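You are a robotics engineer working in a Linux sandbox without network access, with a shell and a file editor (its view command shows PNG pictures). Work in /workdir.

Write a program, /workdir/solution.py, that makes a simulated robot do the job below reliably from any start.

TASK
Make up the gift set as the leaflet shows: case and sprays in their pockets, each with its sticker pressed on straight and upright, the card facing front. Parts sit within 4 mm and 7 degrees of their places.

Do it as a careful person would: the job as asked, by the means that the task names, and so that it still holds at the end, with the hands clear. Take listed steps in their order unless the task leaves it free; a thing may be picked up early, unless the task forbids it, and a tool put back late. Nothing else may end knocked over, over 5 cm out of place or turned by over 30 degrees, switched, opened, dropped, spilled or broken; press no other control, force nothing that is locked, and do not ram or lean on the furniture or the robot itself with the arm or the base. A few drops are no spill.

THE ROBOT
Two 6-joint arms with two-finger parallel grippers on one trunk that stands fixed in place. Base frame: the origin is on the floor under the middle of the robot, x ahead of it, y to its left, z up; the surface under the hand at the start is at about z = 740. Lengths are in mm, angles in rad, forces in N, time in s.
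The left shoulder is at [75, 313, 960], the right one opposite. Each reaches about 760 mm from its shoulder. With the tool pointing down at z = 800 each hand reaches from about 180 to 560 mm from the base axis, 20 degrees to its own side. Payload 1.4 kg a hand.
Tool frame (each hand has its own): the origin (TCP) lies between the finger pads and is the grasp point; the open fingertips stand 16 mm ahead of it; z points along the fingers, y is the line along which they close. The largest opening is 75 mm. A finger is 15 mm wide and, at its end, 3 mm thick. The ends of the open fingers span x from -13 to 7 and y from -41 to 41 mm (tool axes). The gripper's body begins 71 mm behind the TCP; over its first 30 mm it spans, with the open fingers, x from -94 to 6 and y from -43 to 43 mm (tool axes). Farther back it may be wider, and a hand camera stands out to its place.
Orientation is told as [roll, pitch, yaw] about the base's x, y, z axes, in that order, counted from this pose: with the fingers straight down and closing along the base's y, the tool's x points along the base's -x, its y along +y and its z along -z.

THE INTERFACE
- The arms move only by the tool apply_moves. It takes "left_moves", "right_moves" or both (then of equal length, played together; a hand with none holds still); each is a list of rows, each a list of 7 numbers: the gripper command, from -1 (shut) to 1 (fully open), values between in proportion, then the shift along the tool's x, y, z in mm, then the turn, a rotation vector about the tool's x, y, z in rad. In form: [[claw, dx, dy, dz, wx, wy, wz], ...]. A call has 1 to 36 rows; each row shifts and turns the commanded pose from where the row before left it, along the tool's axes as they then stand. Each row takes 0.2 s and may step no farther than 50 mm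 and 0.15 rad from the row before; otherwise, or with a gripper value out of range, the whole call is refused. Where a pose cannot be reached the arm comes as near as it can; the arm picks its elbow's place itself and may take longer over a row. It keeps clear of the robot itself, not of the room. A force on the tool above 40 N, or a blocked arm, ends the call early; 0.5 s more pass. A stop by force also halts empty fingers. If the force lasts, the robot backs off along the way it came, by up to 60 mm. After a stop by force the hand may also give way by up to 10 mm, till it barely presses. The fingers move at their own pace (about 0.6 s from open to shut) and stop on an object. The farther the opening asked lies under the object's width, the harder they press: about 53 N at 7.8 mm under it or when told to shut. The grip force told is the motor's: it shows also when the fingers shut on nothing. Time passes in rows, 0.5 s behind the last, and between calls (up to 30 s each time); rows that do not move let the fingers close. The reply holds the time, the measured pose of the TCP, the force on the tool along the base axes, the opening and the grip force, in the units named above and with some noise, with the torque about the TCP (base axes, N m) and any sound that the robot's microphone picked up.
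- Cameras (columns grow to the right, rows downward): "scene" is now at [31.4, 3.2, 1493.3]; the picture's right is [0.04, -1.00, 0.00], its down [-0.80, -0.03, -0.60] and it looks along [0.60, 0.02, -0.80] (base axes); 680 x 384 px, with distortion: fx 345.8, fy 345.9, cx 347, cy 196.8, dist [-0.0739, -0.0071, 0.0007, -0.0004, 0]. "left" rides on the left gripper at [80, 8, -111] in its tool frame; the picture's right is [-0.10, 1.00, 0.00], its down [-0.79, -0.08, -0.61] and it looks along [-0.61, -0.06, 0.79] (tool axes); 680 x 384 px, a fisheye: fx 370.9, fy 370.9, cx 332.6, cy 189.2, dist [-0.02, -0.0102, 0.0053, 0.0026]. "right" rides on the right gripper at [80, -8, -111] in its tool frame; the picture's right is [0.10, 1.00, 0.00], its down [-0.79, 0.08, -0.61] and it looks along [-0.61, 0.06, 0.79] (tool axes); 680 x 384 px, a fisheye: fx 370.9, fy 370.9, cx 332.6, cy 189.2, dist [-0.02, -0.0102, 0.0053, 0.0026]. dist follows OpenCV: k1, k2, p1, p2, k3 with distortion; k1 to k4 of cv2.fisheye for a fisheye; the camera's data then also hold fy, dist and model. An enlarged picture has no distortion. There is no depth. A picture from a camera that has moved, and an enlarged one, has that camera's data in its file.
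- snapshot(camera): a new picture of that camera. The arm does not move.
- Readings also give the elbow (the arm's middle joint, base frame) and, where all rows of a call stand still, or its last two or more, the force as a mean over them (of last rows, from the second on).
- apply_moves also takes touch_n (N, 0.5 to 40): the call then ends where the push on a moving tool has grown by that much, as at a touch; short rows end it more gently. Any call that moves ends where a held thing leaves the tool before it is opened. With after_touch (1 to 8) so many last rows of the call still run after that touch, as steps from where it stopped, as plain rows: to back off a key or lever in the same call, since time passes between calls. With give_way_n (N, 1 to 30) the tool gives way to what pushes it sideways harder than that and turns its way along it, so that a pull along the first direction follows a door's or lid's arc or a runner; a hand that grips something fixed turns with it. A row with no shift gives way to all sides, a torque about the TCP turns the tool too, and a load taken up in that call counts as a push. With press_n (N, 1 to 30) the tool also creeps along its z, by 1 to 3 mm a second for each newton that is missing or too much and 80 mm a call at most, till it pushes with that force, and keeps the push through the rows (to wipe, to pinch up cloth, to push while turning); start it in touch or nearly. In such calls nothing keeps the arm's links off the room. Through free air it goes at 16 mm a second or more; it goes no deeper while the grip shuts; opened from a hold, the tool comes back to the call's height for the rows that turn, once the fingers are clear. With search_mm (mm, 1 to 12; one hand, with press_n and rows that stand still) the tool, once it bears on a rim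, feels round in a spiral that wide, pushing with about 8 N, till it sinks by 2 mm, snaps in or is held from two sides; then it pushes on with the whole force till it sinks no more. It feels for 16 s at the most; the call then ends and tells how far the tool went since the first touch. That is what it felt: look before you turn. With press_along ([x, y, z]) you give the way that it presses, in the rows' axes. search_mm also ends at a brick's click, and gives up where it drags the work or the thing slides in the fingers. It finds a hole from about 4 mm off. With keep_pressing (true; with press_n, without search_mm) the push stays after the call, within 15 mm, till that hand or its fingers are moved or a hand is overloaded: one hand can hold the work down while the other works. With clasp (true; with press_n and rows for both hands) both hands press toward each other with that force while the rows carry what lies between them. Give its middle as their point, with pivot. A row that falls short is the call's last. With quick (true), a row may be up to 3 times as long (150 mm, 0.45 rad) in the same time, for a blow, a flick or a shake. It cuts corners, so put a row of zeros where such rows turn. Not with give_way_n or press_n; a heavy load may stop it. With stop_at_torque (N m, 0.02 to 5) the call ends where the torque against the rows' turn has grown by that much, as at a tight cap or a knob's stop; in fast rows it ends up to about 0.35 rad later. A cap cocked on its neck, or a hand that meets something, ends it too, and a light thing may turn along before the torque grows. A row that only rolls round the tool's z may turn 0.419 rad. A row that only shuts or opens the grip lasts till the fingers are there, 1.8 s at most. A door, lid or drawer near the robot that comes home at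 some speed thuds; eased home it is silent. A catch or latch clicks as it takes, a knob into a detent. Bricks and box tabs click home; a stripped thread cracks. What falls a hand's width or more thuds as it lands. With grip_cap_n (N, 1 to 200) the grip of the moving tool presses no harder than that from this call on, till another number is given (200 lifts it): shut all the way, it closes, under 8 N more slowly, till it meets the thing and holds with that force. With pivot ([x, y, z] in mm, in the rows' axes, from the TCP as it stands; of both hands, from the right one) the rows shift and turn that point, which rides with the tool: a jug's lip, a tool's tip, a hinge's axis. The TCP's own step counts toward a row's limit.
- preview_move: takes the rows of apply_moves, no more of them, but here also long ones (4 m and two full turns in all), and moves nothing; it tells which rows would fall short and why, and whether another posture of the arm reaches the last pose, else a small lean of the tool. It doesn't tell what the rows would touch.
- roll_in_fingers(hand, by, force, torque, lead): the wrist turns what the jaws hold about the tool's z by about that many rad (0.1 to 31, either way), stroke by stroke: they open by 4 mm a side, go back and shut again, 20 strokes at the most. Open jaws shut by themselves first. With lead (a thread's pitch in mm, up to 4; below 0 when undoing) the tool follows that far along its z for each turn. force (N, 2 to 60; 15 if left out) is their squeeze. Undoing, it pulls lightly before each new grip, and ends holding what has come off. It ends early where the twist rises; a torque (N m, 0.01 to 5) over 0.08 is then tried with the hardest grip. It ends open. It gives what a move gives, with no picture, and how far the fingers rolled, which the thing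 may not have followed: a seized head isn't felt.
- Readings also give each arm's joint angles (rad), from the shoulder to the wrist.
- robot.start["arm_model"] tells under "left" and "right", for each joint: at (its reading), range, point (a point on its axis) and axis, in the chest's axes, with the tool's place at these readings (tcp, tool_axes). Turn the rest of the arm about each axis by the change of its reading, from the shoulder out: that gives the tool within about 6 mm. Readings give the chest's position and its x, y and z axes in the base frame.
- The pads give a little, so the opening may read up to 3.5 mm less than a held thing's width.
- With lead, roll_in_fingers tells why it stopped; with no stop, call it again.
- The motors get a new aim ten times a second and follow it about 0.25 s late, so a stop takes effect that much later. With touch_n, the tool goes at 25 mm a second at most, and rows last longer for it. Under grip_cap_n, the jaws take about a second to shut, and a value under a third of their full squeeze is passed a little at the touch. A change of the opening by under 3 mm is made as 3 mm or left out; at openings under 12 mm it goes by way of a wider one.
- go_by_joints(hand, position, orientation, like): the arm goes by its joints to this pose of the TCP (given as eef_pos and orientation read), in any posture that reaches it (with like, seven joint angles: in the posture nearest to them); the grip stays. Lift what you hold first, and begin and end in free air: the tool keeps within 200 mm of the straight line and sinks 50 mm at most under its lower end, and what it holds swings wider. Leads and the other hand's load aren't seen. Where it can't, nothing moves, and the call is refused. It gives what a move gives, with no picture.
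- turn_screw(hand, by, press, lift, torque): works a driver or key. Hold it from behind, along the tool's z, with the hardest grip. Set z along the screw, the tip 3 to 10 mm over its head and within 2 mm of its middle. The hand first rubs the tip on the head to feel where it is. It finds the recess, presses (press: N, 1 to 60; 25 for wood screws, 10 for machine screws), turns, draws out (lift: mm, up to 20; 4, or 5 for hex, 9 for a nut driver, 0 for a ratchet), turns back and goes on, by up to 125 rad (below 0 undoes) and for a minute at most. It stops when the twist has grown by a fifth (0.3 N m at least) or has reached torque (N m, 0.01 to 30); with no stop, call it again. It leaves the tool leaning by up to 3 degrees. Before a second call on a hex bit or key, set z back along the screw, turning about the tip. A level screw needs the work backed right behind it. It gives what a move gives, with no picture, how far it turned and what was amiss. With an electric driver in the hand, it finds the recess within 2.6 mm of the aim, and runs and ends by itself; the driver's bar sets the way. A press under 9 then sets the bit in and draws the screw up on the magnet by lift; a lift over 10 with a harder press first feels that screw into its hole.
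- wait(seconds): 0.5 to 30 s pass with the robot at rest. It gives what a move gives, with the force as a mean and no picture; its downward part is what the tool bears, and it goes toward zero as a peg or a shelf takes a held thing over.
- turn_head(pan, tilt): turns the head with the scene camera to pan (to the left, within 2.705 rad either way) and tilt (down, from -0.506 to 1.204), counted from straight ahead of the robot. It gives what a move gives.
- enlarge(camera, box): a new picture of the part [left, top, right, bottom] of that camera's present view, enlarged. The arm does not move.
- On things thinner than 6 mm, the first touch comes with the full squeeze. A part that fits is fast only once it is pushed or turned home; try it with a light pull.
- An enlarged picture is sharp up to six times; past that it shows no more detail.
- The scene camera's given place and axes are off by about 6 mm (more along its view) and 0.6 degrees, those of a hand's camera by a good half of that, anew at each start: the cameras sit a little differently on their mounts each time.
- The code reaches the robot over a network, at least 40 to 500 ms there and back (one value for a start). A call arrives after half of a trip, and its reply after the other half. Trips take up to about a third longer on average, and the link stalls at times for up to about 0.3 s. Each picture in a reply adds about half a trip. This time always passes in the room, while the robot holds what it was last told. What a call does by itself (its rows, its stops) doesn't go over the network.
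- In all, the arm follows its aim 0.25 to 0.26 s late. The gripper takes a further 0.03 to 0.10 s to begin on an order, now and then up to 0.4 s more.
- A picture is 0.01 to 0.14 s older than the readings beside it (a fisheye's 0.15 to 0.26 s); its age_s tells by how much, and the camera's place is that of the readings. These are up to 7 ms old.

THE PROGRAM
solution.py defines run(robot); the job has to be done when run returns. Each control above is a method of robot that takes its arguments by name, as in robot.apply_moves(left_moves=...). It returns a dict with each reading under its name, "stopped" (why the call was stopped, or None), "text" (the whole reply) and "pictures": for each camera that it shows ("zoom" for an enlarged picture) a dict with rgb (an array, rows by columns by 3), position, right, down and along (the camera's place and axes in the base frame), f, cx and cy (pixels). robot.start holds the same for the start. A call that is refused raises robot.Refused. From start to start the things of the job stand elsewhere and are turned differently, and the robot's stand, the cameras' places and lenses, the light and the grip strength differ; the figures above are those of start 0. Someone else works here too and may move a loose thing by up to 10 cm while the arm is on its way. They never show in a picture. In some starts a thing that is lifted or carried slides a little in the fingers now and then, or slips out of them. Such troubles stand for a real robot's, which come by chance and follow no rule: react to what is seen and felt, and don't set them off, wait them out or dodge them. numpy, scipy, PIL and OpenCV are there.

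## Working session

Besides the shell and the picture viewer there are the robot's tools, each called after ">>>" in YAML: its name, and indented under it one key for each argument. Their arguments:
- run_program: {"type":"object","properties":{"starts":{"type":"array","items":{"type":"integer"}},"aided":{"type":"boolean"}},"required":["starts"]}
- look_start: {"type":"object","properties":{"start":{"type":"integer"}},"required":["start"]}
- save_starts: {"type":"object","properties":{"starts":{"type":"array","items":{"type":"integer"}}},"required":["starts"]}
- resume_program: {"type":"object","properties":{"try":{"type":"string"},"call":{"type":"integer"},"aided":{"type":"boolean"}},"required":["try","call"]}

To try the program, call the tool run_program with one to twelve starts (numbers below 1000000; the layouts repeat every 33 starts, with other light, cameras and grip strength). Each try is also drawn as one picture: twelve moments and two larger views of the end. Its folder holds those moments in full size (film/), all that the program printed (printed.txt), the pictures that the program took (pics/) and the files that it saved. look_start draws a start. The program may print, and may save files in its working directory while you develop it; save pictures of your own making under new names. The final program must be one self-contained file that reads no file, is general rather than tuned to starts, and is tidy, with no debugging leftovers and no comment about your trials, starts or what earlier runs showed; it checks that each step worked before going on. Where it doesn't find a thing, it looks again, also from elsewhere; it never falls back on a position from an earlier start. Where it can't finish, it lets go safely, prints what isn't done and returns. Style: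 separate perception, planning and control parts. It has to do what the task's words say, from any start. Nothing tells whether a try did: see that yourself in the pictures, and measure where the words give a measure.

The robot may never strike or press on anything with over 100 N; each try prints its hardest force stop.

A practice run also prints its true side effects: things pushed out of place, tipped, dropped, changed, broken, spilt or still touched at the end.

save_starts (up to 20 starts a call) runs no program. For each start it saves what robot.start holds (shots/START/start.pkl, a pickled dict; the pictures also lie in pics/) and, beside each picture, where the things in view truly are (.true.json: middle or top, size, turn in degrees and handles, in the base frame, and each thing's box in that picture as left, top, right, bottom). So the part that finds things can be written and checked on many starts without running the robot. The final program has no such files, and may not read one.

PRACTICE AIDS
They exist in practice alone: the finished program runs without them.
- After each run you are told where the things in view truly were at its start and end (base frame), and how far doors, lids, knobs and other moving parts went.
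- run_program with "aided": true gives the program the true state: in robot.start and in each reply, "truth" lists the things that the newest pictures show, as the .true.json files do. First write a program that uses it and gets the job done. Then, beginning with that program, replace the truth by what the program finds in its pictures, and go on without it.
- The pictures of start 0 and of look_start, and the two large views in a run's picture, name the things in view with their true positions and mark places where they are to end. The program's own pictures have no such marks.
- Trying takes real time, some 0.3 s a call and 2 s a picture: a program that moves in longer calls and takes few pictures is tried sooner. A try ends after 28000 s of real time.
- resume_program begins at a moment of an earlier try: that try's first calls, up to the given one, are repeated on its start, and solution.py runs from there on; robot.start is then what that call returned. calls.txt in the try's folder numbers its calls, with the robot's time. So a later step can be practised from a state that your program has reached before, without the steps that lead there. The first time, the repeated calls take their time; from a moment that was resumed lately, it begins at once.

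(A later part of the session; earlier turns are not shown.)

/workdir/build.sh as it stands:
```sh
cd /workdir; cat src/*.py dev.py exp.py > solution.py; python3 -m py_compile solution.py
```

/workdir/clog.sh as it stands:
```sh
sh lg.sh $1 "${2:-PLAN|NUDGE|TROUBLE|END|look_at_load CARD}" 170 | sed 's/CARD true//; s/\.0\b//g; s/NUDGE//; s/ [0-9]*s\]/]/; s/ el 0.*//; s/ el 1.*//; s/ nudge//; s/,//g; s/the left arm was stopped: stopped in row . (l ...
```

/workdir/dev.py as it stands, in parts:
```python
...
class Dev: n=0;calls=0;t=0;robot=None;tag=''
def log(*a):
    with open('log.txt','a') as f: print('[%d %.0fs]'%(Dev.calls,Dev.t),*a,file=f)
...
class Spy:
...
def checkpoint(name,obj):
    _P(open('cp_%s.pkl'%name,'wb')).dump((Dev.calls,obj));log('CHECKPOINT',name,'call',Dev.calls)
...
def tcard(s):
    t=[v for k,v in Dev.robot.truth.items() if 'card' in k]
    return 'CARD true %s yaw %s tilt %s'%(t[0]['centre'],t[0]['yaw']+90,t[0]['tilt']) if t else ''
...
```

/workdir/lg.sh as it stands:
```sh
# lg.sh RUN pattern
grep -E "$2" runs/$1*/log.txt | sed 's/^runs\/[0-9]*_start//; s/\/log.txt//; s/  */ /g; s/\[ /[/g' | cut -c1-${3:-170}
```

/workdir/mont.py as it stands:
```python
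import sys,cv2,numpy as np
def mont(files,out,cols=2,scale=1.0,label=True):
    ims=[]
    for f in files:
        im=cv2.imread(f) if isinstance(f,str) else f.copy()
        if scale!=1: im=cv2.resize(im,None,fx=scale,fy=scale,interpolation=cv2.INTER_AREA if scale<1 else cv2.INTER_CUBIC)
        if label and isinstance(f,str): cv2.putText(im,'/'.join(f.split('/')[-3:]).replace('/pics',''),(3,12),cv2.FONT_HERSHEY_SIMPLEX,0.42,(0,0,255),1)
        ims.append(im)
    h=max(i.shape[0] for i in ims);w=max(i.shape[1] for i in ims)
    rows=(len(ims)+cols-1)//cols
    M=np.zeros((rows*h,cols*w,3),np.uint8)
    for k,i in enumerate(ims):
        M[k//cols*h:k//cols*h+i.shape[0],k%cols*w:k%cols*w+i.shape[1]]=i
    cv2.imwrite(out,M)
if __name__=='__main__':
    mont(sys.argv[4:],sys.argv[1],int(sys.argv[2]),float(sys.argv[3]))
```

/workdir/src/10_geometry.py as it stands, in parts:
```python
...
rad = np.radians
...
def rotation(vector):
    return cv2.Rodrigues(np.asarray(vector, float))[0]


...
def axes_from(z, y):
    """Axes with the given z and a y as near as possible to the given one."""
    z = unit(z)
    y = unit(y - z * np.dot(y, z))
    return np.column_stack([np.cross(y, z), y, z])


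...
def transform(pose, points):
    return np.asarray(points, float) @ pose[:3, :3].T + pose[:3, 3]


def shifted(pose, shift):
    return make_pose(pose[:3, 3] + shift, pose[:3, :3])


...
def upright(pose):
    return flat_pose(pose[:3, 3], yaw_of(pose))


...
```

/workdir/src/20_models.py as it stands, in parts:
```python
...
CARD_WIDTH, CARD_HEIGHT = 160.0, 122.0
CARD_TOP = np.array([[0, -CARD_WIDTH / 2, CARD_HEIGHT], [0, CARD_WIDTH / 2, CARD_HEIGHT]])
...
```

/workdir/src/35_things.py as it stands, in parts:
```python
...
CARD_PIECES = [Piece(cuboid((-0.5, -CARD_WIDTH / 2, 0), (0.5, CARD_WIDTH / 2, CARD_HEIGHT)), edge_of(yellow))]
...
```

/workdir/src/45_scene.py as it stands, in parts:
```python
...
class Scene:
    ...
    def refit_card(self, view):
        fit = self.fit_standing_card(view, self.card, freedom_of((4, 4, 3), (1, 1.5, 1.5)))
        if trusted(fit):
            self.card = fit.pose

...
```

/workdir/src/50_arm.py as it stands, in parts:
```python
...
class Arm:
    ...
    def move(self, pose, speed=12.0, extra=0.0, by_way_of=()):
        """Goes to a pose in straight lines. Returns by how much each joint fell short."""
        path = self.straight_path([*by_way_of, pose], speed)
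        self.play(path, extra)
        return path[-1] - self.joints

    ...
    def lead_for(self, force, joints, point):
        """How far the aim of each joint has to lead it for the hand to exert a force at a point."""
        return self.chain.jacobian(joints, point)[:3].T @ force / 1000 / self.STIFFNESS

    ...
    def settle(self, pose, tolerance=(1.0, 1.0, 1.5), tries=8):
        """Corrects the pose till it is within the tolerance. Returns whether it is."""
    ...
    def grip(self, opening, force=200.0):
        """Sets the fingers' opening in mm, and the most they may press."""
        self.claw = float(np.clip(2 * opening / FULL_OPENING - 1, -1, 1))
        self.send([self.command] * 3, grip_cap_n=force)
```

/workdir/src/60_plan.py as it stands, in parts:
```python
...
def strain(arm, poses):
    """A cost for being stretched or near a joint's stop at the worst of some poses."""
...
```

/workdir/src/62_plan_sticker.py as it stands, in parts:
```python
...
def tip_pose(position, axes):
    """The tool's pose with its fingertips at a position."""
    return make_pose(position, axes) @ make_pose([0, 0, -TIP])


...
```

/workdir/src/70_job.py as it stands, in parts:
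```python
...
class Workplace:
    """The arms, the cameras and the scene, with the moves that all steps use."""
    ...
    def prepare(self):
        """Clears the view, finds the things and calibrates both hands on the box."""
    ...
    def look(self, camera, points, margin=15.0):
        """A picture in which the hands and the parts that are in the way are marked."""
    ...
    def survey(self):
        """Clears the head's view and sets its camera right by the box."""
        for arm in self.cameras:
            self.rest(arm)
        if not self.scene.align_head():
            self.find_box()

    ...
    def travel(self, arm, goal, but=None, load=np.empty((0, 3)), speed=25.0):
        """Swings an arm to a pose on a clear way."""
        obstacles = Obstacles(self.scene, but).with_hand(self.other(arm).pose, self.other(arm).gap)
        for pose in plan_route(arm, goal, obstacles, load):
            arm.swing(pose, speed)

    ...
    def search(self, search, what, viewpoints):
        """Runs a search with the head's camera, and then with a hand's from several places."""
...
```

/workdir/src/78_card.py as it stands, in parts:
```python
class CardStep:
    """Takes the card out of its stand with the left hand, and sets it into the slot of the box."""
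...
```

View /workdir/pics/a.png

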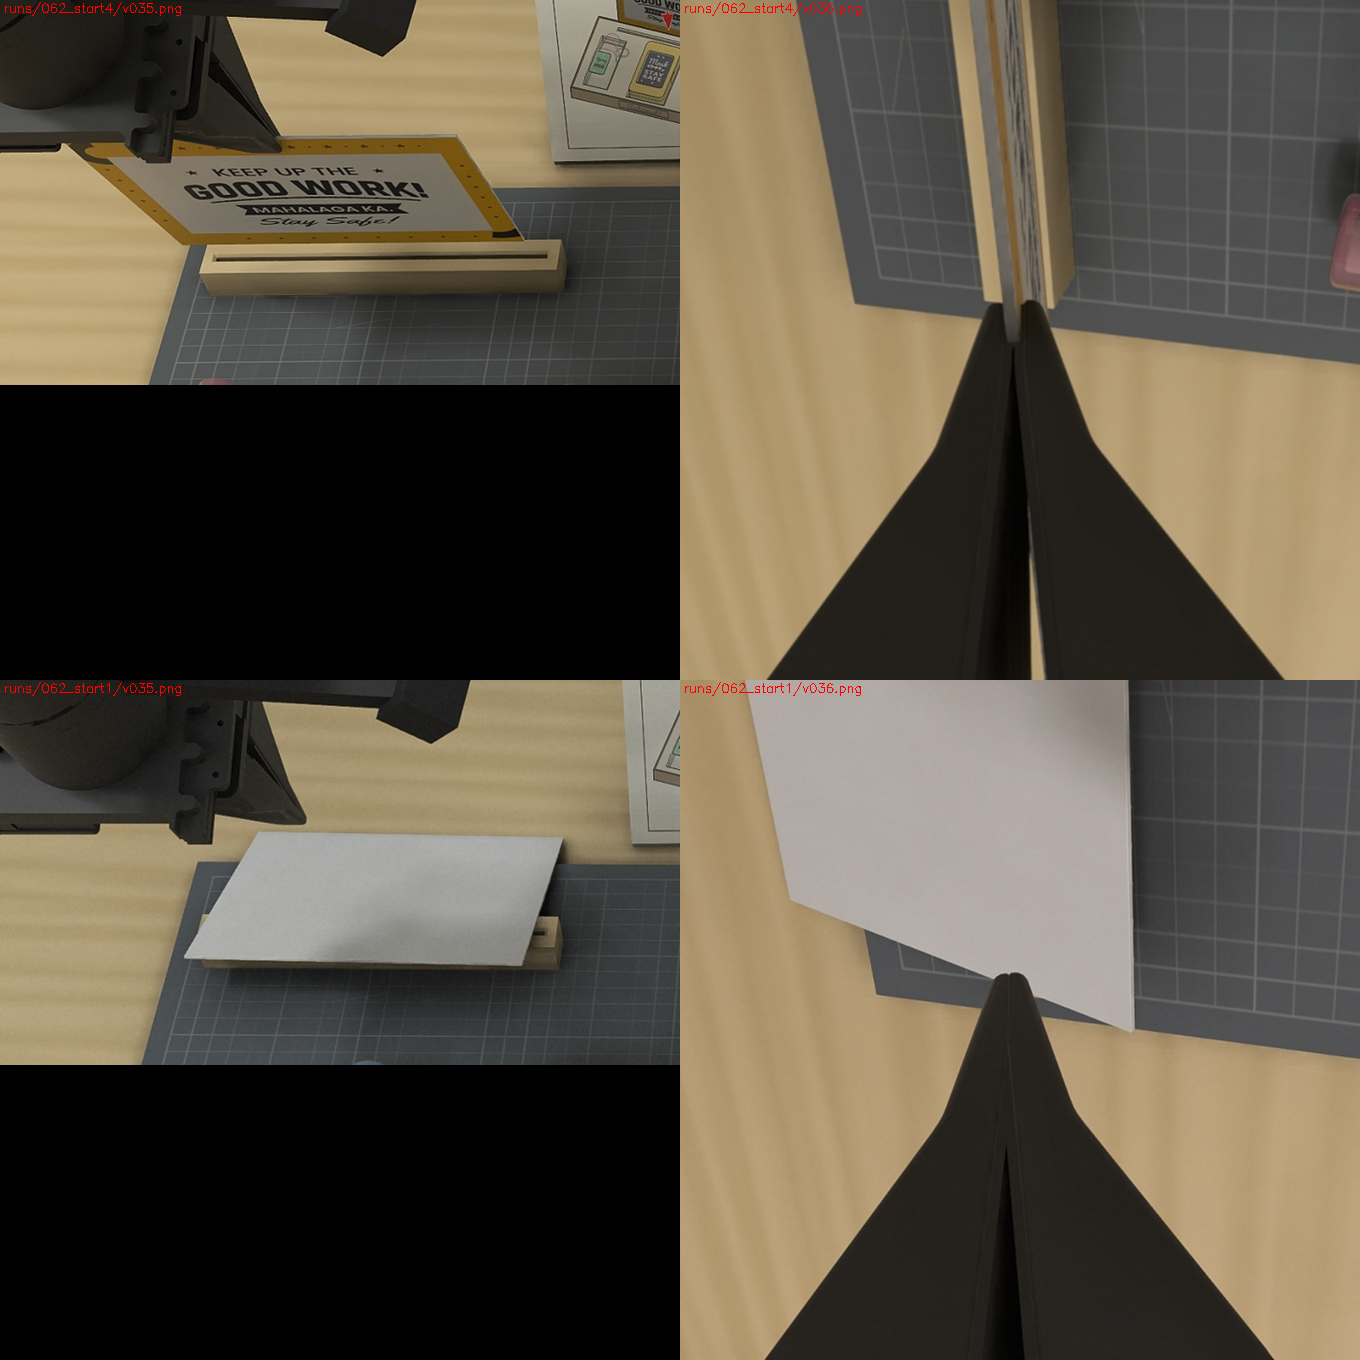

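```bash
cd /workdir; cat > exp.py <<'E'
VARIANTS={0:(55,1.0,4.),1:(55,1.0,14.),2:(40,1.0,4.),3:(40,1.0,14.),4:(55,1.6,14.),5:(40,1.6,4.)}
def draw_grasp(tilt,bite):
    axes=rotation(-Y*rad(tilt))@axes_from(-Z,-X);gap=1.5+bite*np.sin(rad(tilt))
    return tip_pose(Z*(CARD_HEIGHT-bite)-axes[:,1]*gap/2,axes),gap
def note(S,what,tool):
    s=S.arm
    S.workplace.head.look(transform(S.scene.card,CARD_PIECES[0].corners),50)
    log('NUDGE',what,tcard(S),'err',(s.pose-tool)[:3,3].round(1),'gap',s.gap,'N',s.squeeze)
    return [v for k,v in Dev.robot.truth.items() if 'card' in k][0]
def run(robot):
    st=int(os.getcwd().split("_start")[1].split("_")[0]);bite,push,speed=VARIANTS[ORDER.index(st)%6]
    robot=Spy(robot);W=Workplace(robot);W.prepare();S=CardStep(W);checkpoint('card',W)
    arm,scene=W.left,W.scene
    W.survey();W.search(scene.search_card,'card',[])
    tilt=min(range(12,32),key=lambda t:t/8+strain(arm,[shifted(upright(scene.card),Z*30)@draw_grasp(t,bite)[0]]))
    grasp,gap=draw_grasp(tilt,bite);log('PLAN',bite,push,speed,'tilt',tilt,'gap %.1f'%gap)
    W.travel(arm,shifted(upright(scene.card)@grasp,[-25,0,bite+20]));arm.grip(gap+24)
    scene.refit_card(W.look(S.camera,transform(scene.card,CARD_TOP),30))
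    tool=upright(scene.card)@grasp
    arm.move(shifted(tool,[-8,0,bite-10]),6.0)
    scene.refit_card(W.look(S.camera,transform(scene.card,CARD_TOP),30))
    tool=upright(scene.card)@grasp;foot=scene.card[:3,3]+Z*8
    for k in range(4):
        try:
            arm.move(tool,6.0);arm.settle(tool,(2,5,2.5),4)
            arm.grip(gap,10);note(S,'fork',tool)
            arm.move(tool,4.0,arm.lead_for(X*push,arm.joints,foot));note(S,'push',tool)
            arm.move(shifted(tool,Z*24),speed,arm.lead_for(X*push,arm.joints,foot))
        except Trouble: pass
        t=note(S,'lift',tool)
        if t['centre'][2]>825 or t['centre'][0]>636: break
        arm.move(shifted(tool,Z*10),4.0);arm.grip(gap+20);push+=0.4
    arm.move(shifted(tool,[0,0,8]),4.0);note(S,'down',tool)
    with suppress(Trouble): arm.grip(0,12)
    if arm.gap<4:
        with suppress(Trouble): arm.grip(0)
        arm.move(shifted(tool,[-60,0,50]),6.0,by_way_of=[shifted(tool,[0,0,35])])
    note(S,'END',tool)
ORDER=[0,1,2,3,4,5,6,7,8,10,11,15]
E
sh build.sh
```

```text
(no output)
```

>>> run_program:
  starts: [0,1,2,3,4,5]
  aided: true

```text
start 0: the program ran to its end; ended at 88 s after 71 calls; force stops 0; side effects: gift card is still touched; picture: runs/063_start0/film.png
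truly, at the start (base frame, mm): yellow mask case middle [494.0, 172.0, 759.0], turned 89.0 degrees; pink pocket spray middle [499.0, 347.0, 765.0], turned -95.0 degrees; blue pocket spray middle [476.0, 260.0, 765.0], turned 73.0 degrees; navy sticker middle [556.0, -260.0, 814.0], turned -90.0 degrees; green sticker middle [543.0, -320.0, 814.0], turned -90.0 degrees; orange sticker middle [543.0, -200.0, 814.0], turned -90.0 degrees; yellow greeting card middle [627.0, 290.0, 811.0], turned -90.0 degrees; pen pot middle [-15.0, 630.0, 799.0], turned 180.0 degrees; sticker peel block middle [572.0, -260.0, 781.0], turned -90.0 degrees
truly, at the end (base frame, mm): yellow mask case middle [494.0, 172.0, 759.0], turned 89.0 degrees; pink pocket spray middle [499.0, 347.0, 765.0], turned -95.0 degrees; blue pocket spray middle [476.0, 260.0, 765.0], turned 73.0 degrees; navy sticker middle [556.0, -260.0, 814.0], turned -90.0 degrees; green sticker middle [543.0, -320.0, 814.0], turned -90.0 degrees; orange sticker middle [543.0, -200.0, 814.0], turned -90.0 degrees; yellow greeting card middle [587.0, 296.0, 849.0], turned -90.0 degrees; gift set board middle [545.0, 5.0, 753.0], turned -90.0 degrees; gift box middle [500.0, 5.0, 760.0], turned -90.0 degrees; gift set leaflet middle [815.0, 2.0, 873.0], turned -89.0 degrees; sticker peel block middle [572.0, -260.0, 781.0], turned -90.0 degrees

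start 1: the program ran to its end; ended at 78 s after 60 calls; force stops 0; side effects: gift card is still touched; picture: runs/063_start1/film.png
truly, at the start (base frame, mm): yellow mask case middle [490.0, 142.0, 759.0], turned -88.0 degrees; pink pocket spray middle [480.0, 334.0, 765.0], turned 9.0 degrees; blue pocket spray middle [496.0, 219.0, 765.0], turned -86.0 degrees; navy sticker middle [556.0, -310.0, 814.0], turned -90.0 degrees; green sticker middle [543.0, -370.0, 814.0], turned -90.0 degrees; orange sticker middle [543.0, -250.0, 814.0], turned -90.0 degrees; yellow greeting card middle [628.0, 240.0, 811.0], turned -90.0 degrees; gift box middle [500.0, -45.0, 760.0], turned -90.0 degrees; sticker peel block middle [572.0, -310.0, 781.0], turned -90.0 degrees; gift set board middle [545.0, -45.0, 753.0], turned -90.0 degrees
truly, at the end (base frame, mm): yellow mask case middle [490.0, 142.0, 759.0], turned -88.0 degrees; pink pocket spray middle [480.0, 334.0, 765.0], turned 9.0 degrees; blue pocket spray middle [496.0, 219.0, 765.0], turned -86.0 degrees; navy sticker middle [556.0, -310.0, 814.0], turned -90.0 degrees; green sticker middle [543.0, -370.0, 814.0], turned -90.0 degrees; orange sticker middle [543.0, -250.0, 814.0], turned -90.0 degrees; yellow greeting card middle [585.0, 239.0, 845.0], turned -89.0 degrees; gift set board middle [545.0, -45.0, 753.0], turned -90.0 degrees; gift box middle [500.0, -45.0, 760.0], turned -90.0 degrees; sticker peel block middle [572.0, -310.0, 781.0], turned -90.0 degrees; gift set leaflet middle [807.0, -84.0, 873.0], turned -89.0 degrees

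start 2: the program ran to its end; ended at 78 s after 69 calls; force stops 0; side effects: gift card is still touched; picture: runs/063_start2/film.png
truly, at the start (base frame, mm): yellow mask case middle [490.0, 242.0, 759.0], turned -88.0 degrees; pink pocket spray middle [517.0, 426.0, 765.0], turned -17.0 degrees; blue pocket spray middle [496.0, 319.0, 765.0], turned -86.0 degrees; navy sticker middle [556.0, -210.0, 814.0], turned -90.0 degrees; green sticker middle [543.0, -270.0, 814.0], turned -90.0 degrees; orange sticker middle [543.0, -150.0, 814.0], turned -90.0 degrees; yellow greeting card middle [628.0, 340.0, 811.0], turned -90.0 degrees; pen pot middle [-15.0, 680.0, 799.0], turned 180.0 degrees; sticker peel block middle [572.0, -210.0, 781.0], turned -90.0 degrees
truly, at the end (base frame, mm): yellow mask case middle [490.0, 242.0, 759.0], turned -88.0 degrees; pink pocket spray middle [517.0, 426.0, 765.0], turned -17.0 degrees; blue pocket spray middle [496.0, 319.0, 765.0], turned -86.0 degrees; navy sticker middle [556.0, -210.0, 814.0], turned -90.0 degrees; green sticker middle [543.0, -270.0, 814.0], turned -90.0 degrees; orange sticker middle [543.0, -150.0, 814.0], turned -90.0 degrees; yellow greeting card middle [636.0, 339.0, 827.0], turned -90.0 degrees; gift set board middle [545.0, 55.0, 753.0], turned -90.0 degrees; gift box middle [500.0, 55.0, 760.0], turned -90.0 degrees; gift set leaflet middle [813.0, -4.0, 873.0], turned -91.0 degrees; sticker peel block middle [572.0, -210.0, 781.0], turned -90.0 degrees

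start 3: the program ran to its end; ended at 81 s after 71 calls; force stops 0; side effects: gift card is still touched; picture: runs/063_start3/film.png
truly, at the start (base frame, mm): yellow mask case middle [490.0, 192.0, 759.0], turned -88.0 degrees; pink pocket spray middle [499.0, 347.0, 765.0], turned -95.0 degrees; blue pocket spray middle [496.0, 269.0, 765.0], turned -86.0 degrees; navy sticker middle [556.0, -260.0, 814.0], turned -90.0 degrees; green sticker middle [543.0, -320.0, 814.0], turned -90.0 degrees; orange sticker middle [543.0, -200.0, 814.0], turned -90.0 degrees; yellow greeting card middle [628.0, 290.0, 811.0], turned -90.0 degrees; sticker peel block middle [572.0, -260.0, 781.0], turned -90.0 degrees; gift box middle [500.0, 5.0, 760.0], turned -90.0 degrees; gift set board middle [545.0, 5.0, 753.0], turned -90.0 degrees
truly, at the end (base frame, mm): yellow mask case middle [490.0, 192.0, 759.0], turned -88.0 degrees; pink pocket spray middle [500.0, 347.0, 765.0], turned -95.0 degrees; blue pocket spray middle [496.0, 269.0, 765.0], turned -86.0 degrees; navy sticker middle [556.0, -260.0, 814.0], turned -90.0 degrees; green sticker middle [543.0, -320.0, 814.0], turned -90.0 degrees; orange sticker middle [543.0, -200.0, 814.0], turned -90.0 degrees; yellow greeting card middle [586.0, 287.0, 845.0], turned -90.0 degrees; gift set board middle [545.0, 5.0, 753.0], turned -90.0 degrees; gift box middle [500.0, 5.0, 760.0], turned -90.0 degrees; gift set leaflet middle [820.0, 50.0, 873.0], turned -88.0 degrees; sticker peel block middle [572.0, -260.0, 781.0], turned -90.0 degrees

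start 4: the program ran to its end; ended at 73 s after 60 calls; force stops 0; side effects: gift card is still touched; picture: runs/063_start4/film.png
truly, at the start (base frame, mm): yellow mask case middle [490.0, 192.0, 759.0], turned -88.0 degrees; pink pocket spray middle [499.0, 347.0, 765.0], turned -95.0 degrees; blue pocket spray middle [496.0, 269.0, 765.0], turned -86.0 degrees; navy sticker middle [556.0, -260.0, 814.0], turned -90.0 degrees; green sticker middle [543.0, -320.0, 814.0], turned -90.0 degrees; orange sticker middle [543.0, -200.0, 814.0], turned -90.0 degrees; yellow greeting card middle [628.0, 290.0, 811.0], turned -90.0 degrees; pen pot middle [-15.0, 630.0, 799.0], turned 180.0 degrees; sticker peel block middle [572.0, -260.0, 781.0], turned -90.0 degrees
truly, at the end (base frame, mm): yellow mask case middle [490.0, 192.0, 759.0], turned -88.0 degrees; pink pocket spray middle [499.0, 347.0, 765.0], turned -95.0 degrees; blue pocket spray middle [496.0, 269.0, 765.0], turned -86.0 degrees; navy sticker middle [556.0, -260.0, 814.0], turned -90.0 degrees; green sticker middle [543.0, -320.0, 814.0], turned -90.0 degrees; orange sticker middle [543.0, -200.0, 814.0], turned -90.0 degrees; yellow greeting card middle [581.0, 294.0, 849.0], turned -90.0 degrees; gift set board middle [545.0, 5.0, 753.0], turned -90.0 degrees; gift box middle [500.0, 5.0, 760.0], turned -90.0 degrees; gift set leaflet middle [809.0, 10.0, 873.0], turned -89.0 degrees; sticker peel block middle [572.0, -260.0, 781.0], turned -90.0 degrees

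start 5: the program ran to its end; ended at 84 s after 59 calls; force stops 0; side effects: gift card is still touched; picture: runs/063_start5/film.png
truly, at the start (base frame, mm): yellow mask case middle [490.0, 142.0, 759.0], turned -88.0 degrees; pink pocket spray middle [503.0, 337.0, 765.0], turned 28.0 degrees; blue pocket spray middle [496.0, 219.0, 765.0], turned -86.0 degrees; navy sticker middle [556.0, -310.0, 814.0], turned -90.0 degrees; green sticker middle [543.0, -370.0, 814.0], turned -90.0 degrees; orange sticker middle [543.0, -250.0, 814.0], turned -90.0 degrees; yellow greeting card middle [628.0, 240.0, 811.0], turned -90.0 degrees; pen pot middle [-15.0, 580.0, 799.0], turned 180.0 degrees; sticker peel block middle [572.0, -310.0, 781.0], turned -90.0 degrees
truly, at the end (base frame, mm): yellow mask case middle [490.0, 142.0, 759.0], turned -88.0 degrees; pink pocket spray middle [503.0, 337.0, 765.0], turned 28.0 degrees; blue pocket spray middle [496.0, 219.0, 765.0], turned -86.0 degrees; navy sticker middle [556.0, -310.0, 814.0], turned -90.0 degrees; green sticker middle [543.0, -370.0, 814.0], turned -90.0 degrees; orange sticker middle [543.0, -250.0, 814.0], turned -90.0 degrees; yellow greeting card middle [642.0, 242.0, 827.0], turned -89.0 degrees; gift set board middle [545.0, -45.0, 753.0], turned -90.0 degrees; gift box middle [500.0, -45.0, 760.0], turned -90.0 degrees; gift set leaflet middle [811.0, -62.0, 873.0], turned -89.0 degrees; sticker peel block middle [572.0, -310.0, 781.0], turned -90.0 degrees
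```

```bash
cd /workdir && sh clog.sh 063 'PLAN|NUDGE|TROUBLE'
```

```text
0:[42] PLAN 55 1 4 tilt 22 gap 22.1
0:[52]  fork  [632 290 811] yaw 0 tilt 2 err [0.7 0.5 1.8] gap 22.1 N 0
0:[54]  push  [632 290 811] yaw 0 tilt 2 err [0.9 1.5 2.2] gap 22.4 N 1.6
0:[56]  lift  [634 289 811] yaw 0 tilt 4 err [4.6 -0.4 22.1] gap 22.1 N 0
0:[61]  fork  [630 289 811] yaw 0 tilt 0 err [-0.9 -0.7 -3.1] gap 21.1 N 0.3
0:[63]  push  [631 289 811] yaw 0 tilt 0 err [-0.9 -0.7 -3. ] gap 21.4 N 1.5
0:[65]  lift  [638 289 827] yaw 0 tilt 3 err [6. -0.4 27.6] gap 21.1 N 0.1
0:[67]  down  [639 289 827] yaw 0 tilt 4 err [7. -0.3 24.7] gap 22.1 N 5.6
0:[68] TROUBLE the held thing left the tool
0:[71]  END  [587 296 849] yaw 0 tilt 21 err [-60.6 0.6 48.3] gap 0.7 N 53
1:[42] PLAN 55 1 14 tilt 20 gap 20.3
1:[50]  fork  [629 240 811] yaw 0 tilt 1 err [-1.5 -1.5 -4.2] gap 19.9 N 0.1
1:[52]  push  [631 242 814] yaw 0 tilt 1 err [0.7 -0.8 0.2] gap 20.1 N 1.2
1:[54]  lift  [636 241 827] yaw 2 tilt 2 err [4.6 -0.5 22.4] gap 19.9 N 0
1:[56]  down  [633 241 827] yaw 2 tilt 2 err [1.3 -1.1 12.9] gap 19.9 N 0.1
1:[60]  END  [585 239 845] yaw 1 tilt 20 err [-60. 0.9 47.6] gap 0.8 N 25.8
2:[42] PLAN 40 1 4 tilt 23 gap 17.1
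2:[52]  fork  [631 340 811] yaw 0 tilt 1 err [1.8 0.2 0.8] gap 17.4 N 2
2:[54]  push  [631 340 811] yaw 0 tilt 1 err [2.1 0.2 1. ] gap 17.4 N 1.4
2:[56]  lift  [634 340 811] yaw 0 tilt 4 err [7.1 1. 27.4] gap 17.1 N 0.1
2:[61]  fork  [630 340 811] yaw 0 tilt 1 err [0.2 1. -0.3] gap 16.1 N 0.7
2:[63]  push  [630 339 811] yaw 0 tilt 0 err [0.8 0.6 0.7] gap 16.4 N 1.9
2:[65]  lift  [636 339 827] yaw 0 tilt 3 err [6.7 0.1 28.6] gap 16.1 N 0
2:[67]  down  [638 339 827] yaw 0 tilt 4 err [8.9 0.4 24. ] gap 17.1 N 5.5
2:[69]  END  [636 339 827] yaw 0 tilt 2 err [6.8 0.1 23.5] gap 15.2 N 10.8
3:[42] PLAN 40 1 14 tilt 20 gap 15.2
3:[52]  fork  [630 290 811] yaw 0 tilt 0 err [1.4 -1.4 1.5] gap 14.2 N 1.4
3:[54]  push  [631 290 811] yaw 0 tilt 0 err [1. -1.7 1.1] gap 14.2 N 2.1
3:[56]  lift  [634 290 811] yaw 0 tilt 4 err [4.3 0.9 24.9] gap 14 N 0.1
3:[61]  fork  [630 289 811] yaw 0 tilt 1 err [0.2 1.6 -1.1] gap 14.2 N 1.6
3:[63]  push  [630 289 811] yaw 0 tilt 1 err [0.4 1.6 -1.1] gap 14.6 N 2.8
3:[65]  lift  [635 289 827] yaw 0 tilt 1 err [5.1 1.3 22.8] gap 14 N 0
3:[67]  down  [636 289 827] yaw 0 tilt 2 err [6.5 0. 20.8] gap 14.9 N 5.8
3:[68] TROUBLE the held thing left the tool
3:[71]  END  [586 287 845] yaw 0 tilt 20 err [-61. 0.5 48.2] gap 0.4 N 55.7
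4:[42] PLAN 55 1.6 14 tilt 19 gap 19.4
4:[50]  fork  [629 290 811] yaw 0 tilt 1 err [-1.5 -0.4 -6.1] gap 19 N 0
4:[52]  push  [631 290 818] yaw 0 tilt 0 err [1.4 -0.2 2.2] gap 19.3 N 2.2
4:[54]  lift  [641 290 827] yaw 0 tilt 4 err [10.6 0.4 31. ] gap 19 N 0.2
4:[56]  down  [632 290 827] yaw 0 tilt 5 err [0.7 -1.6 12.8] gap 19 N 0
4:[60]  END  [581 294 849] yaw 0 tilt 19 err [-61.2 0.9 47.6] gap 0.5 N 47.8
5:[42] PLAN 40 1.6 4 tilt 19 gap 14.5
5:[51]  fork  [630 240 811] yaw 0 tilt 0 err [-0.7 -1. -5.4] gap 15.1 N 0.1
5:[53]  push  [631 241 815] yaw 0 tilt 1 err [0.5 -0. -1.1] gap 14.8 N 2.4
5:[55]  lift  [643 242 827] yaw 1 tilt 5 err [12.6 -0.3 32.1] gap 14.4 N 0
5:[57]  down  [644 242 827] yaw 1 tilt 5 err [13.7 -0.3 26. ] gap 15.1 N 4.3
5:[59]  END  [642 242 827] yaw 1 tilt 3 err [11.3 -0.3 25.7] gap 13.7 N 7.8
```

```bash
cd /workdir; ls runs/063_start0/v*.png | tail -9 | tr '\n' ' '; ls runs/063_start2/v*.png | tail -9| tr '\n' ' '; grep -E "refit_card|fit_standing" runs/063_start[02]/log.txt | cut -c1-220; python3 mont.py pics/a.png 3 0.7 $(ls runs/063_start0/v*.png | tail -6 | sed -n '1p;4p') $(ls runs/063_start0/v*.png | tail -9 | head -1)  $(ls runs/063_start2/v*.png | tail -6 | sed -n '1p;4p') $(ls runs/063_start2/v*.png | tail -9 | head -1)
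```

```text
runs/063_start0/v029.png runs/063_start0/v030.png runs/063_start0/v031.png runs/063_start0/v032.png runs/063_start0/v033.png runs/063_start0/v034.png runs/063_start0/v035.png runs/063_start0/v036.png runs/063_start0/v037.png runs/063_start2/v029.png runs/063_start2/v030.png runs/063_start2/v031.png runs/063_start2/v032.png runs/063_start2/v033.png runs/063_start2/v034.png runs/063_start2/v035.png runs/063_start2/v036.png runs/063_start2/v037.png runs/063_start0/log.txt:[25 8s]  fit 10 fit_standing_card v [18] sup 0.93 seen 0.60 d [ 5.   0.7 -0.1] [-0.2 -2.4 -0.6]deg -> [647.  280.7 749.9] rpy[-0.1 -2.4 -0.6]
runs/063_start0/log.txt:[42 46s]  fit 18 fit_standing_card v [27] sup 0.93 seen 0.60 d [ 5.  -1.1 -0.1] [-0.1 -2.4 -0.6]deg -> [647.  280.9 749.9] rpy[-0.1 -2.4 -0.6]
runs/063_start0/log.txt:[45 54s]  fit 19 fit_standing_card v [28] sup 0.92 seen 0.51 d [ 0.4  4.1 -3.1] [ 0.4  0.  -0.1]deg -> [647.4 285.  746.8] rpy[ 0.3 -2.4 -0.8]
runs/063_start0/log.txt:[48 56s]  fit 20 fit_standing_card v [29] sup 0.85 seen 0.44 d [-0.2 -2.8 -0.9] [-0.1  0.2  0.1]deg -> [647.2 282.2 745.9] rpy[ 0.1 -2.2 -0.6]
runs/063_start2/log.txt:[25 7s]  fit 10 fit_standing_card v [18] sup 0.93 seen 0.60 d [ 6.1  2.7 -0.1] [-0.1 -2.4 -0.2]deg -> [626.1 340.7 749.9] rpy[-0.1 -2.4 -0.2]
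runs/063_start2/log.txt:[42 45s]  fit 18 fit_standing_card v [27] sup 0.93 seen 0.60 d [ 6.1  2.6 -0.1] [-0.1 -2.4 -0.2]deg -> [626.1 340.6 749.9] rpy[-0.1 -2.4 -0.2]
runs/063_start2/log.txt:[46 52s]  fit 19 fit_standing_card v [28] sup 0.88 seen 0.52 d [ 0.7  2.5 -3.4] [ 0.2 -0.   0. ]deg -> [626.8 343.1 746.6] rpy[ 0.1 -2.4 -0.2]
runs/063_start2/log.txt:[49 55s]  fit 20 fit_standing_card v [29] sup 0.91 seen 0.49 d [ 0.3 -0.7 -0.4] [-0.  0.  0.]deg -> [627.1 342.4 746.1] rpy[ 0.  -2.4 -0.2]
```

View /workdir/pics/a.png

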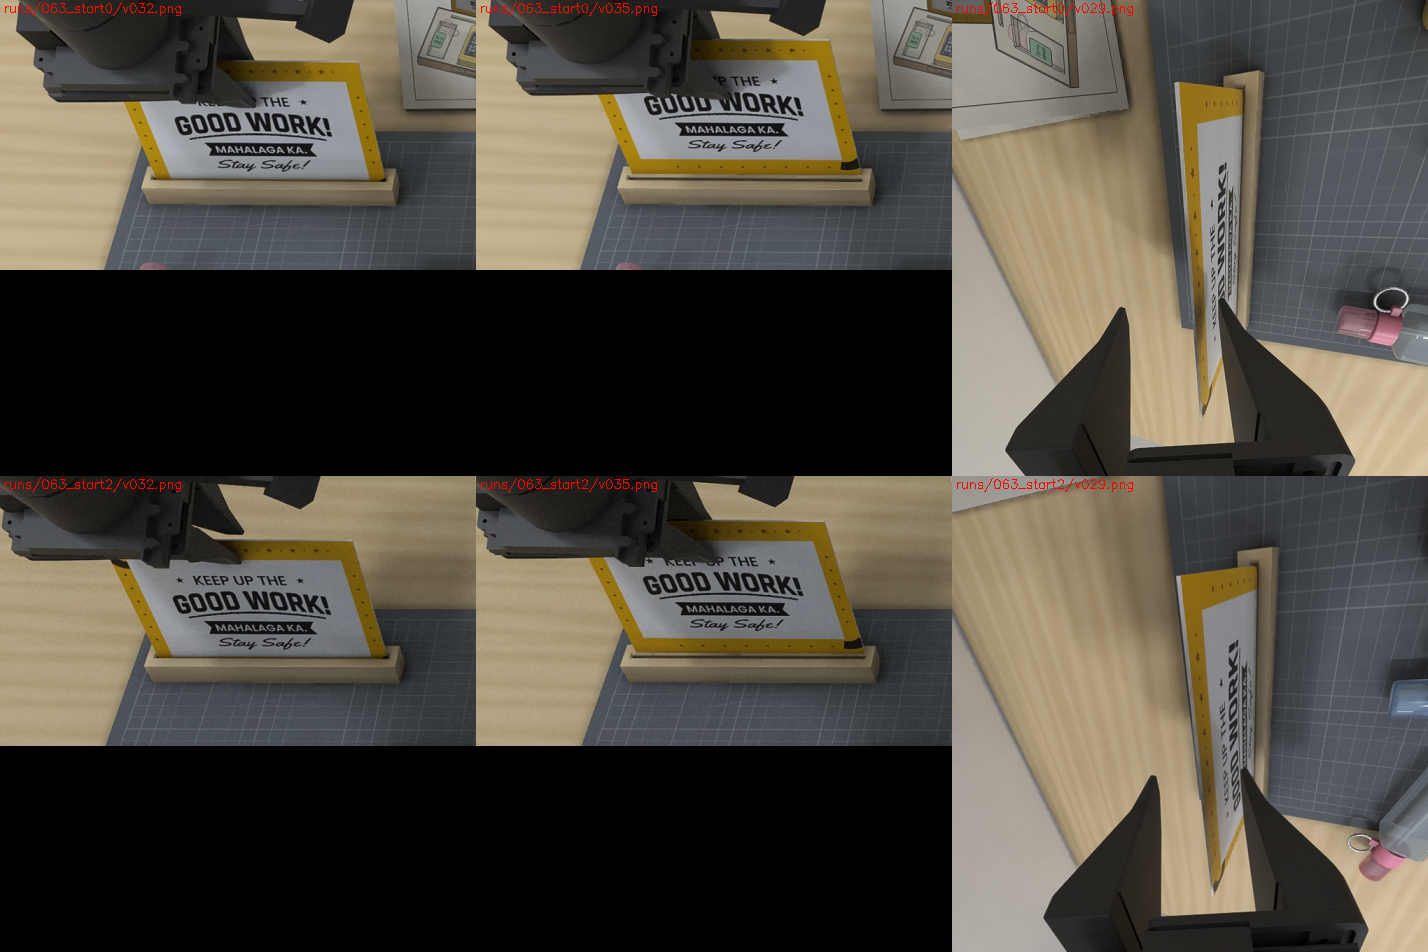

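```bash
cd /workdir && sh lg.sh 061 'card_is_in_slot' 150 | sed 's/ -> .*//' ; grep -l "left the tool\|slid\|slip" runs/*/log.txt | tr '\n' ' '; echo; grep -h -B3 "left the tool" runs/061_*/log.txt | grep -E "^\[[0-9 ]*s\] > " | awk '{print $4,$5}' | sort | uniq -c; sh lg.sh 061_start16 'TROUBLE|refit |Step (put|recover|approach)|look_at_load T' 190 | head -40
```

```text
0:[508 822s] fit 139 card_is_in_slot v [178] sup 0.00 seen 0.65 d [0. 0. 0.] [0. 0. 0.]deg
1:[376 611s] fit 106 card_is_in_slot v [145] sup 0.59 seen 0.65 d [1.9 -3.2 0.4] [2.4 5.3 2.9]deg
10:[410 717s] fit 111 card_is_in_slot v [143] sup 0.93 seen 0.65 d [-1.1 -0. 0.4] [0. -0.4 0.3]deg
10:[422 722s] fit 122 card_is_in_slot v [154] sup 0.93 seen 0.65 d [-1.1 -0. 0.7] [0. -0.5 0.3]deg
11:[399 705s] fit 108 card_is_in_slot v [139] sup 0.93 seen 0.65 d [0. -0.3 -0.6] [-0. -2.3 0.2]deg
12:[389 664s] fit 109 card_is_in_slot v [141] sup 0.93 seen 0.65 d [-0.8 0. -0.2] [-0. -0.4 0.2]deg
12:[401 669s] fit 120 card_is_in_slot v [152] sup 0.93 seen 0.65 d [-0.8 -0. -0.1] [-0. -0.4 0.2]deg
15:[455 800s] fit 117 card_is_in_slot v [152] sup 0.93 seen 0.65 d [-0.7 -0.3 0.7] [-0.1 0.5 0.2]deg
15:[467 805s] fit 128 card_is_in_slot v [163] sup 0.93 seen 0.65 d [-0.6 -0.2 0.6] [-0.1 0.5 0.2]deg
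2:[398 665s] fit 113 card_is_in_slot v [141] sup 0.00 seen 0.65 d [0. 0. 0.] [0. 0. 0.]deg
4:[402 674s] fit 109 card_is_in_slot v [141] sup 0.93 seen 0.65 d [-0.6 -0.2 0. ] [-0. -0.3 0.2]deg
4:[414 679s] fit 120 card_is_in_slot v [152] sup 0.93 seen 0.65 d [-0.5 -0.2 -0.1] [-0. -0.3 0.1]deg
5:[379 830s] fit 82 card_is_in_slot v [109] sup 0.93 seen 0.65 d [0. -0.3 -0.2] [0. -0.2 -0.1]deg
5:[390 834s] fit 92 card_is_in_slot v [119] sup 0.93 seen 0.65 d [0. -0.3 -0.2] [0. -0.2 -0.1]deg
7:[402 720s] fit 107 card_is_in_slot v [140] sup 0.93 seen 0.65 d [-0.9 0.4 0.4] [-0. -0.5 0.2]deg
7:[414 724s] fit 118 card_is_in_slot v [151] sup 0.93 seen 0.65 d [-0.8 0.4 0.5] [-0. -0.6 0.2]deg
8:[418 813s] fit 113 card_is_in_slot v [147] sup 0.93 seen 0.65 d [-0.8 0.6 0.6] [-0.1 -0.7 0.3]deg
8:[430 818s] fit 124 card_is_in_slot v [158] sup 0.93 seen 0.65 d [-0.8 0.7 0.7] [-0.1 -0.7 0.3]deg
runs/019_start13/log.txt runs/049_start10/log.txt runs/050_start10/log.txt runs/051_start10/log.txt runs/052_start5/log.txt runs/053_start14/log.txt runs/053_start3/log.txt runs/053_start9/log.txt runs/056_start14/log.txt runs/056_start5/log.txt runs/056_start6/log.txt runs/056_start9/log.txt runs/057_start10/log.txt runs/057_start13/log.txt runs/057_start14/log.txt runs/057_start5/log.txt runs/057_start6/log.txt runs/057_start9/log.txt runs/058_start10/log.txt runs/058_start13/log.txt runs/058_start14/log.txt runs/058_start5/log.txt runs/058_start6/log.txt runs/058_start9/log.txt runs/060_start10/log.txt runs/060_start13/log.txt runs/060_start14/log.txt runs/060_start5/log.txt runs/060_start6/log.txt runs/060_start9/log.txt runs/061_start0/log.txt runs/061_start1/log.txt runs/061_start10/log.txt runs/061_start11/log.txt runs/061_start12/log.txt runs/061_start15/log.txt runs/061_start16/log.txt runs/061_start2/log.txt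 runs/061_start4/log.txt runs/061_start5/log.txt runs/061_start7/log.txt runs/061_start8/log.txt runs/062_start1/log.txt runs/063_start0/log.txt runs/063_start3/log.txt 
     12 CardStep draw_out
      1 PartStep put
[43 68s] > PartStep approach
[46 78s] refit TRUE [-10. 187. -13.] yaw 2 tilt 0 | believed [-9.5 188.3 -13.6] rpy[0.4 0.1 2.3]
[48 81s] refit TRUE [-10. 187. -13.] yaw 2 tilt 0 | believed [-10. 186.8 -14.2] rpy[0.4 0.1 2.6]
[52 88s] look_at_load TRUE [-11. 188. 26.] yaw 2 tilt 0 | believed [-11.3 187.3 24.9] rpy[0.4 0.5 2.5] held [5.7 -0. 17.5] rpy[-179.8 -25.3 179.8]
[52 88s] > PartStep put
[56 92s] look_at_load TRUE [-14. 0. 38.] yaw 0 tilt 0 | believed [-14.2 0.2 37.7] rpy[-0.4 0.2 0.1] held [5.5 -0.1 18.1] rpy[179.4 -25.1 179.7]
[59 96s] look_at_load TRUE [-15. 3. 14.] yaw -1 tilt 2 | believed [-14.9 3.3 13.3] rpy[1. 0.6 -0.4] held [5.6 -0.3 18.1] rpy[179.5 -25.1 179.8]
[70 112s] refit TRUE [-12. -1. 2.] yaw 0 tilt 0 | believed [-10.5 -0.8 1.6] rpy[0.1 0.8 0. ]
[71 112s] > PartStep approach
[75 123s] TROUBLE the blue spray is no longer where it was
[75 123s] > PartStep recover
[85 145s] > PartStep approach
[88 155s] refit TRUE [-45. 212.5 -7. ] yaw 0 tilt 0 | believed [-43.7 213.8 -7.7] rpy[0.7 -0.1 0.4]
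[90 158s] refit TRUE [-45. 212.5 -7. ] yaw 0 tilt 0 | believed [-43.8 212.3 -7.7] rpy[1. -0.1 0.2]
[95 166s] look_at_load TRUE [-48. 210.5 32. ] yaw 0 tilt 1 | believed [-46.3 210.7 31.5] rpy[1. 1.5 0.1] held [-6.7 -0.4 26.4] rpy[-179.7 -46.2 179.7]
[95 166s] > PartStep put
[100 174s] look_at_load TRUE [-16. -80.5 39. ] yaw 0 tilt 0 | believed [-15.7 -80.2 39.1] rpy[-0.1 -0.5 -0.5] held [-7.4 -0.5 27.1] rpy[179.1 -44.7 179.9]
[103 177s] look_at_load TRUE [-14.1 -76.5 20. ] yaw 1 tilt 2 | believed [-13.1 -77.2 19.6] rpy[-0. 0.8 -0. ] held [-7.5 -0.6 27.2] rpy[178.6 -44.5 180. ]
[107 184s] TROUBLE the left arm was stopped: it cannot go there
[107 184s] > PartStep recover
[122 218s] > PartStep approach
[125 228s] refit TRUE [-44. 208.5 -7. ] yaw 0 tilt 0 | believed [-42.6 210.1 -6.9] rpy[-0.2 -0. 0.3]
[127 231s] refit TRUE [-44. 208.5 -7. ] yaw 0 tilt 0 | believed [-41.5 210.2 -7.3] rpy[0.9 -0.3 0.1]
[131 238s] look_at_load TRUE [-46.9 210.5 31. ] yaw -1 tilt 1 | believed [-45.1 211. 30.6] rpy[0.7 2.2 -0.2] held [-5.5 -0.3 22.8] rpy[179.5 -46.8 -179.9]
[131 238s] > PartStep put
[136 246s] look_at_load TRUE [-16. -80.5 40. ] yaw 0 tilt 1 | believed [-15.7 -80.4 40.3] rpy[0.2 -1.1 -0.4] held [-6.2 -0.4 23.2] rpy[179. -44.9 -179.7]
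[139 249s] look_at_load TRUE [-15. -76.5 19. ] yaw 0 tilt 1 | believed [-15.4 -77. 19. ] rpy[0.4 0.8 0.1] held [-6. -0.5 22.8] rpy[178.5 -45. -179.6]
[141 253s] TROUBLE the left arm was stopped: it cannot go there
[141 253s] > PartStep recover
[142 254s] TROUBLE the left arm was stopped: it cannot go there
[142 254s] > PartStep recover
[143 256s] TROUBLE the left arm was stopped: it cannot go there
[143 256s] > PartStep approach
[148 268s] refit TRUE [-0.3 348.5 -7. ] yaw -5 tilt 0 | believed [1.3 353.6 -9.8] rpy[0.8 -0.1 -5.2]
[150 270s] refit TRUE [-0.3 348.5 -7. ] yaw -5 tilt 0 | believed [1. 353.6 -9.6] rpy[0.9 -0.4 -5.1]
[154 278s] look_at_load TRUE [-1.3 349.5 30. ] yaw -5 tilt 1 | believed [-0. 353.8 28.4] rpy[0.7 0.7 -5.2] held [-10.4 -0.2 17.4] rpy[179.8 -11.1 -179.5]
[154 278s] > PartStep put
[158 283s] look_at_load TRUE [-15. 80.5 43. ] yaw 0 tilt 1 | believed [-14.7 81.3 42.8] rpy[-0.9 0.7 0.5] held [-10.4 -0.1 17.2] rpy[178.9 -11.3 -179.7]
[161 287s] look_at_load TRUE [-13. 79.5 39. ] yaw 0 tilt 1 | believed [-13. 80.7 38.6] rpy[-0. 0. 0.] held [-10.4 -0.1 17.2] rpy[179.2 -11.2 -179.8]
[174 311s] look_at_load TRUE [-13. 81.5 39. ] yaw 0 tilt 1 | believed [-12. 81.2 39.3] rpy[-0.8 1.5 0.3] held [-11.5 -0.3 18.6] rpy[178.4 -12.3 180. ]
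```

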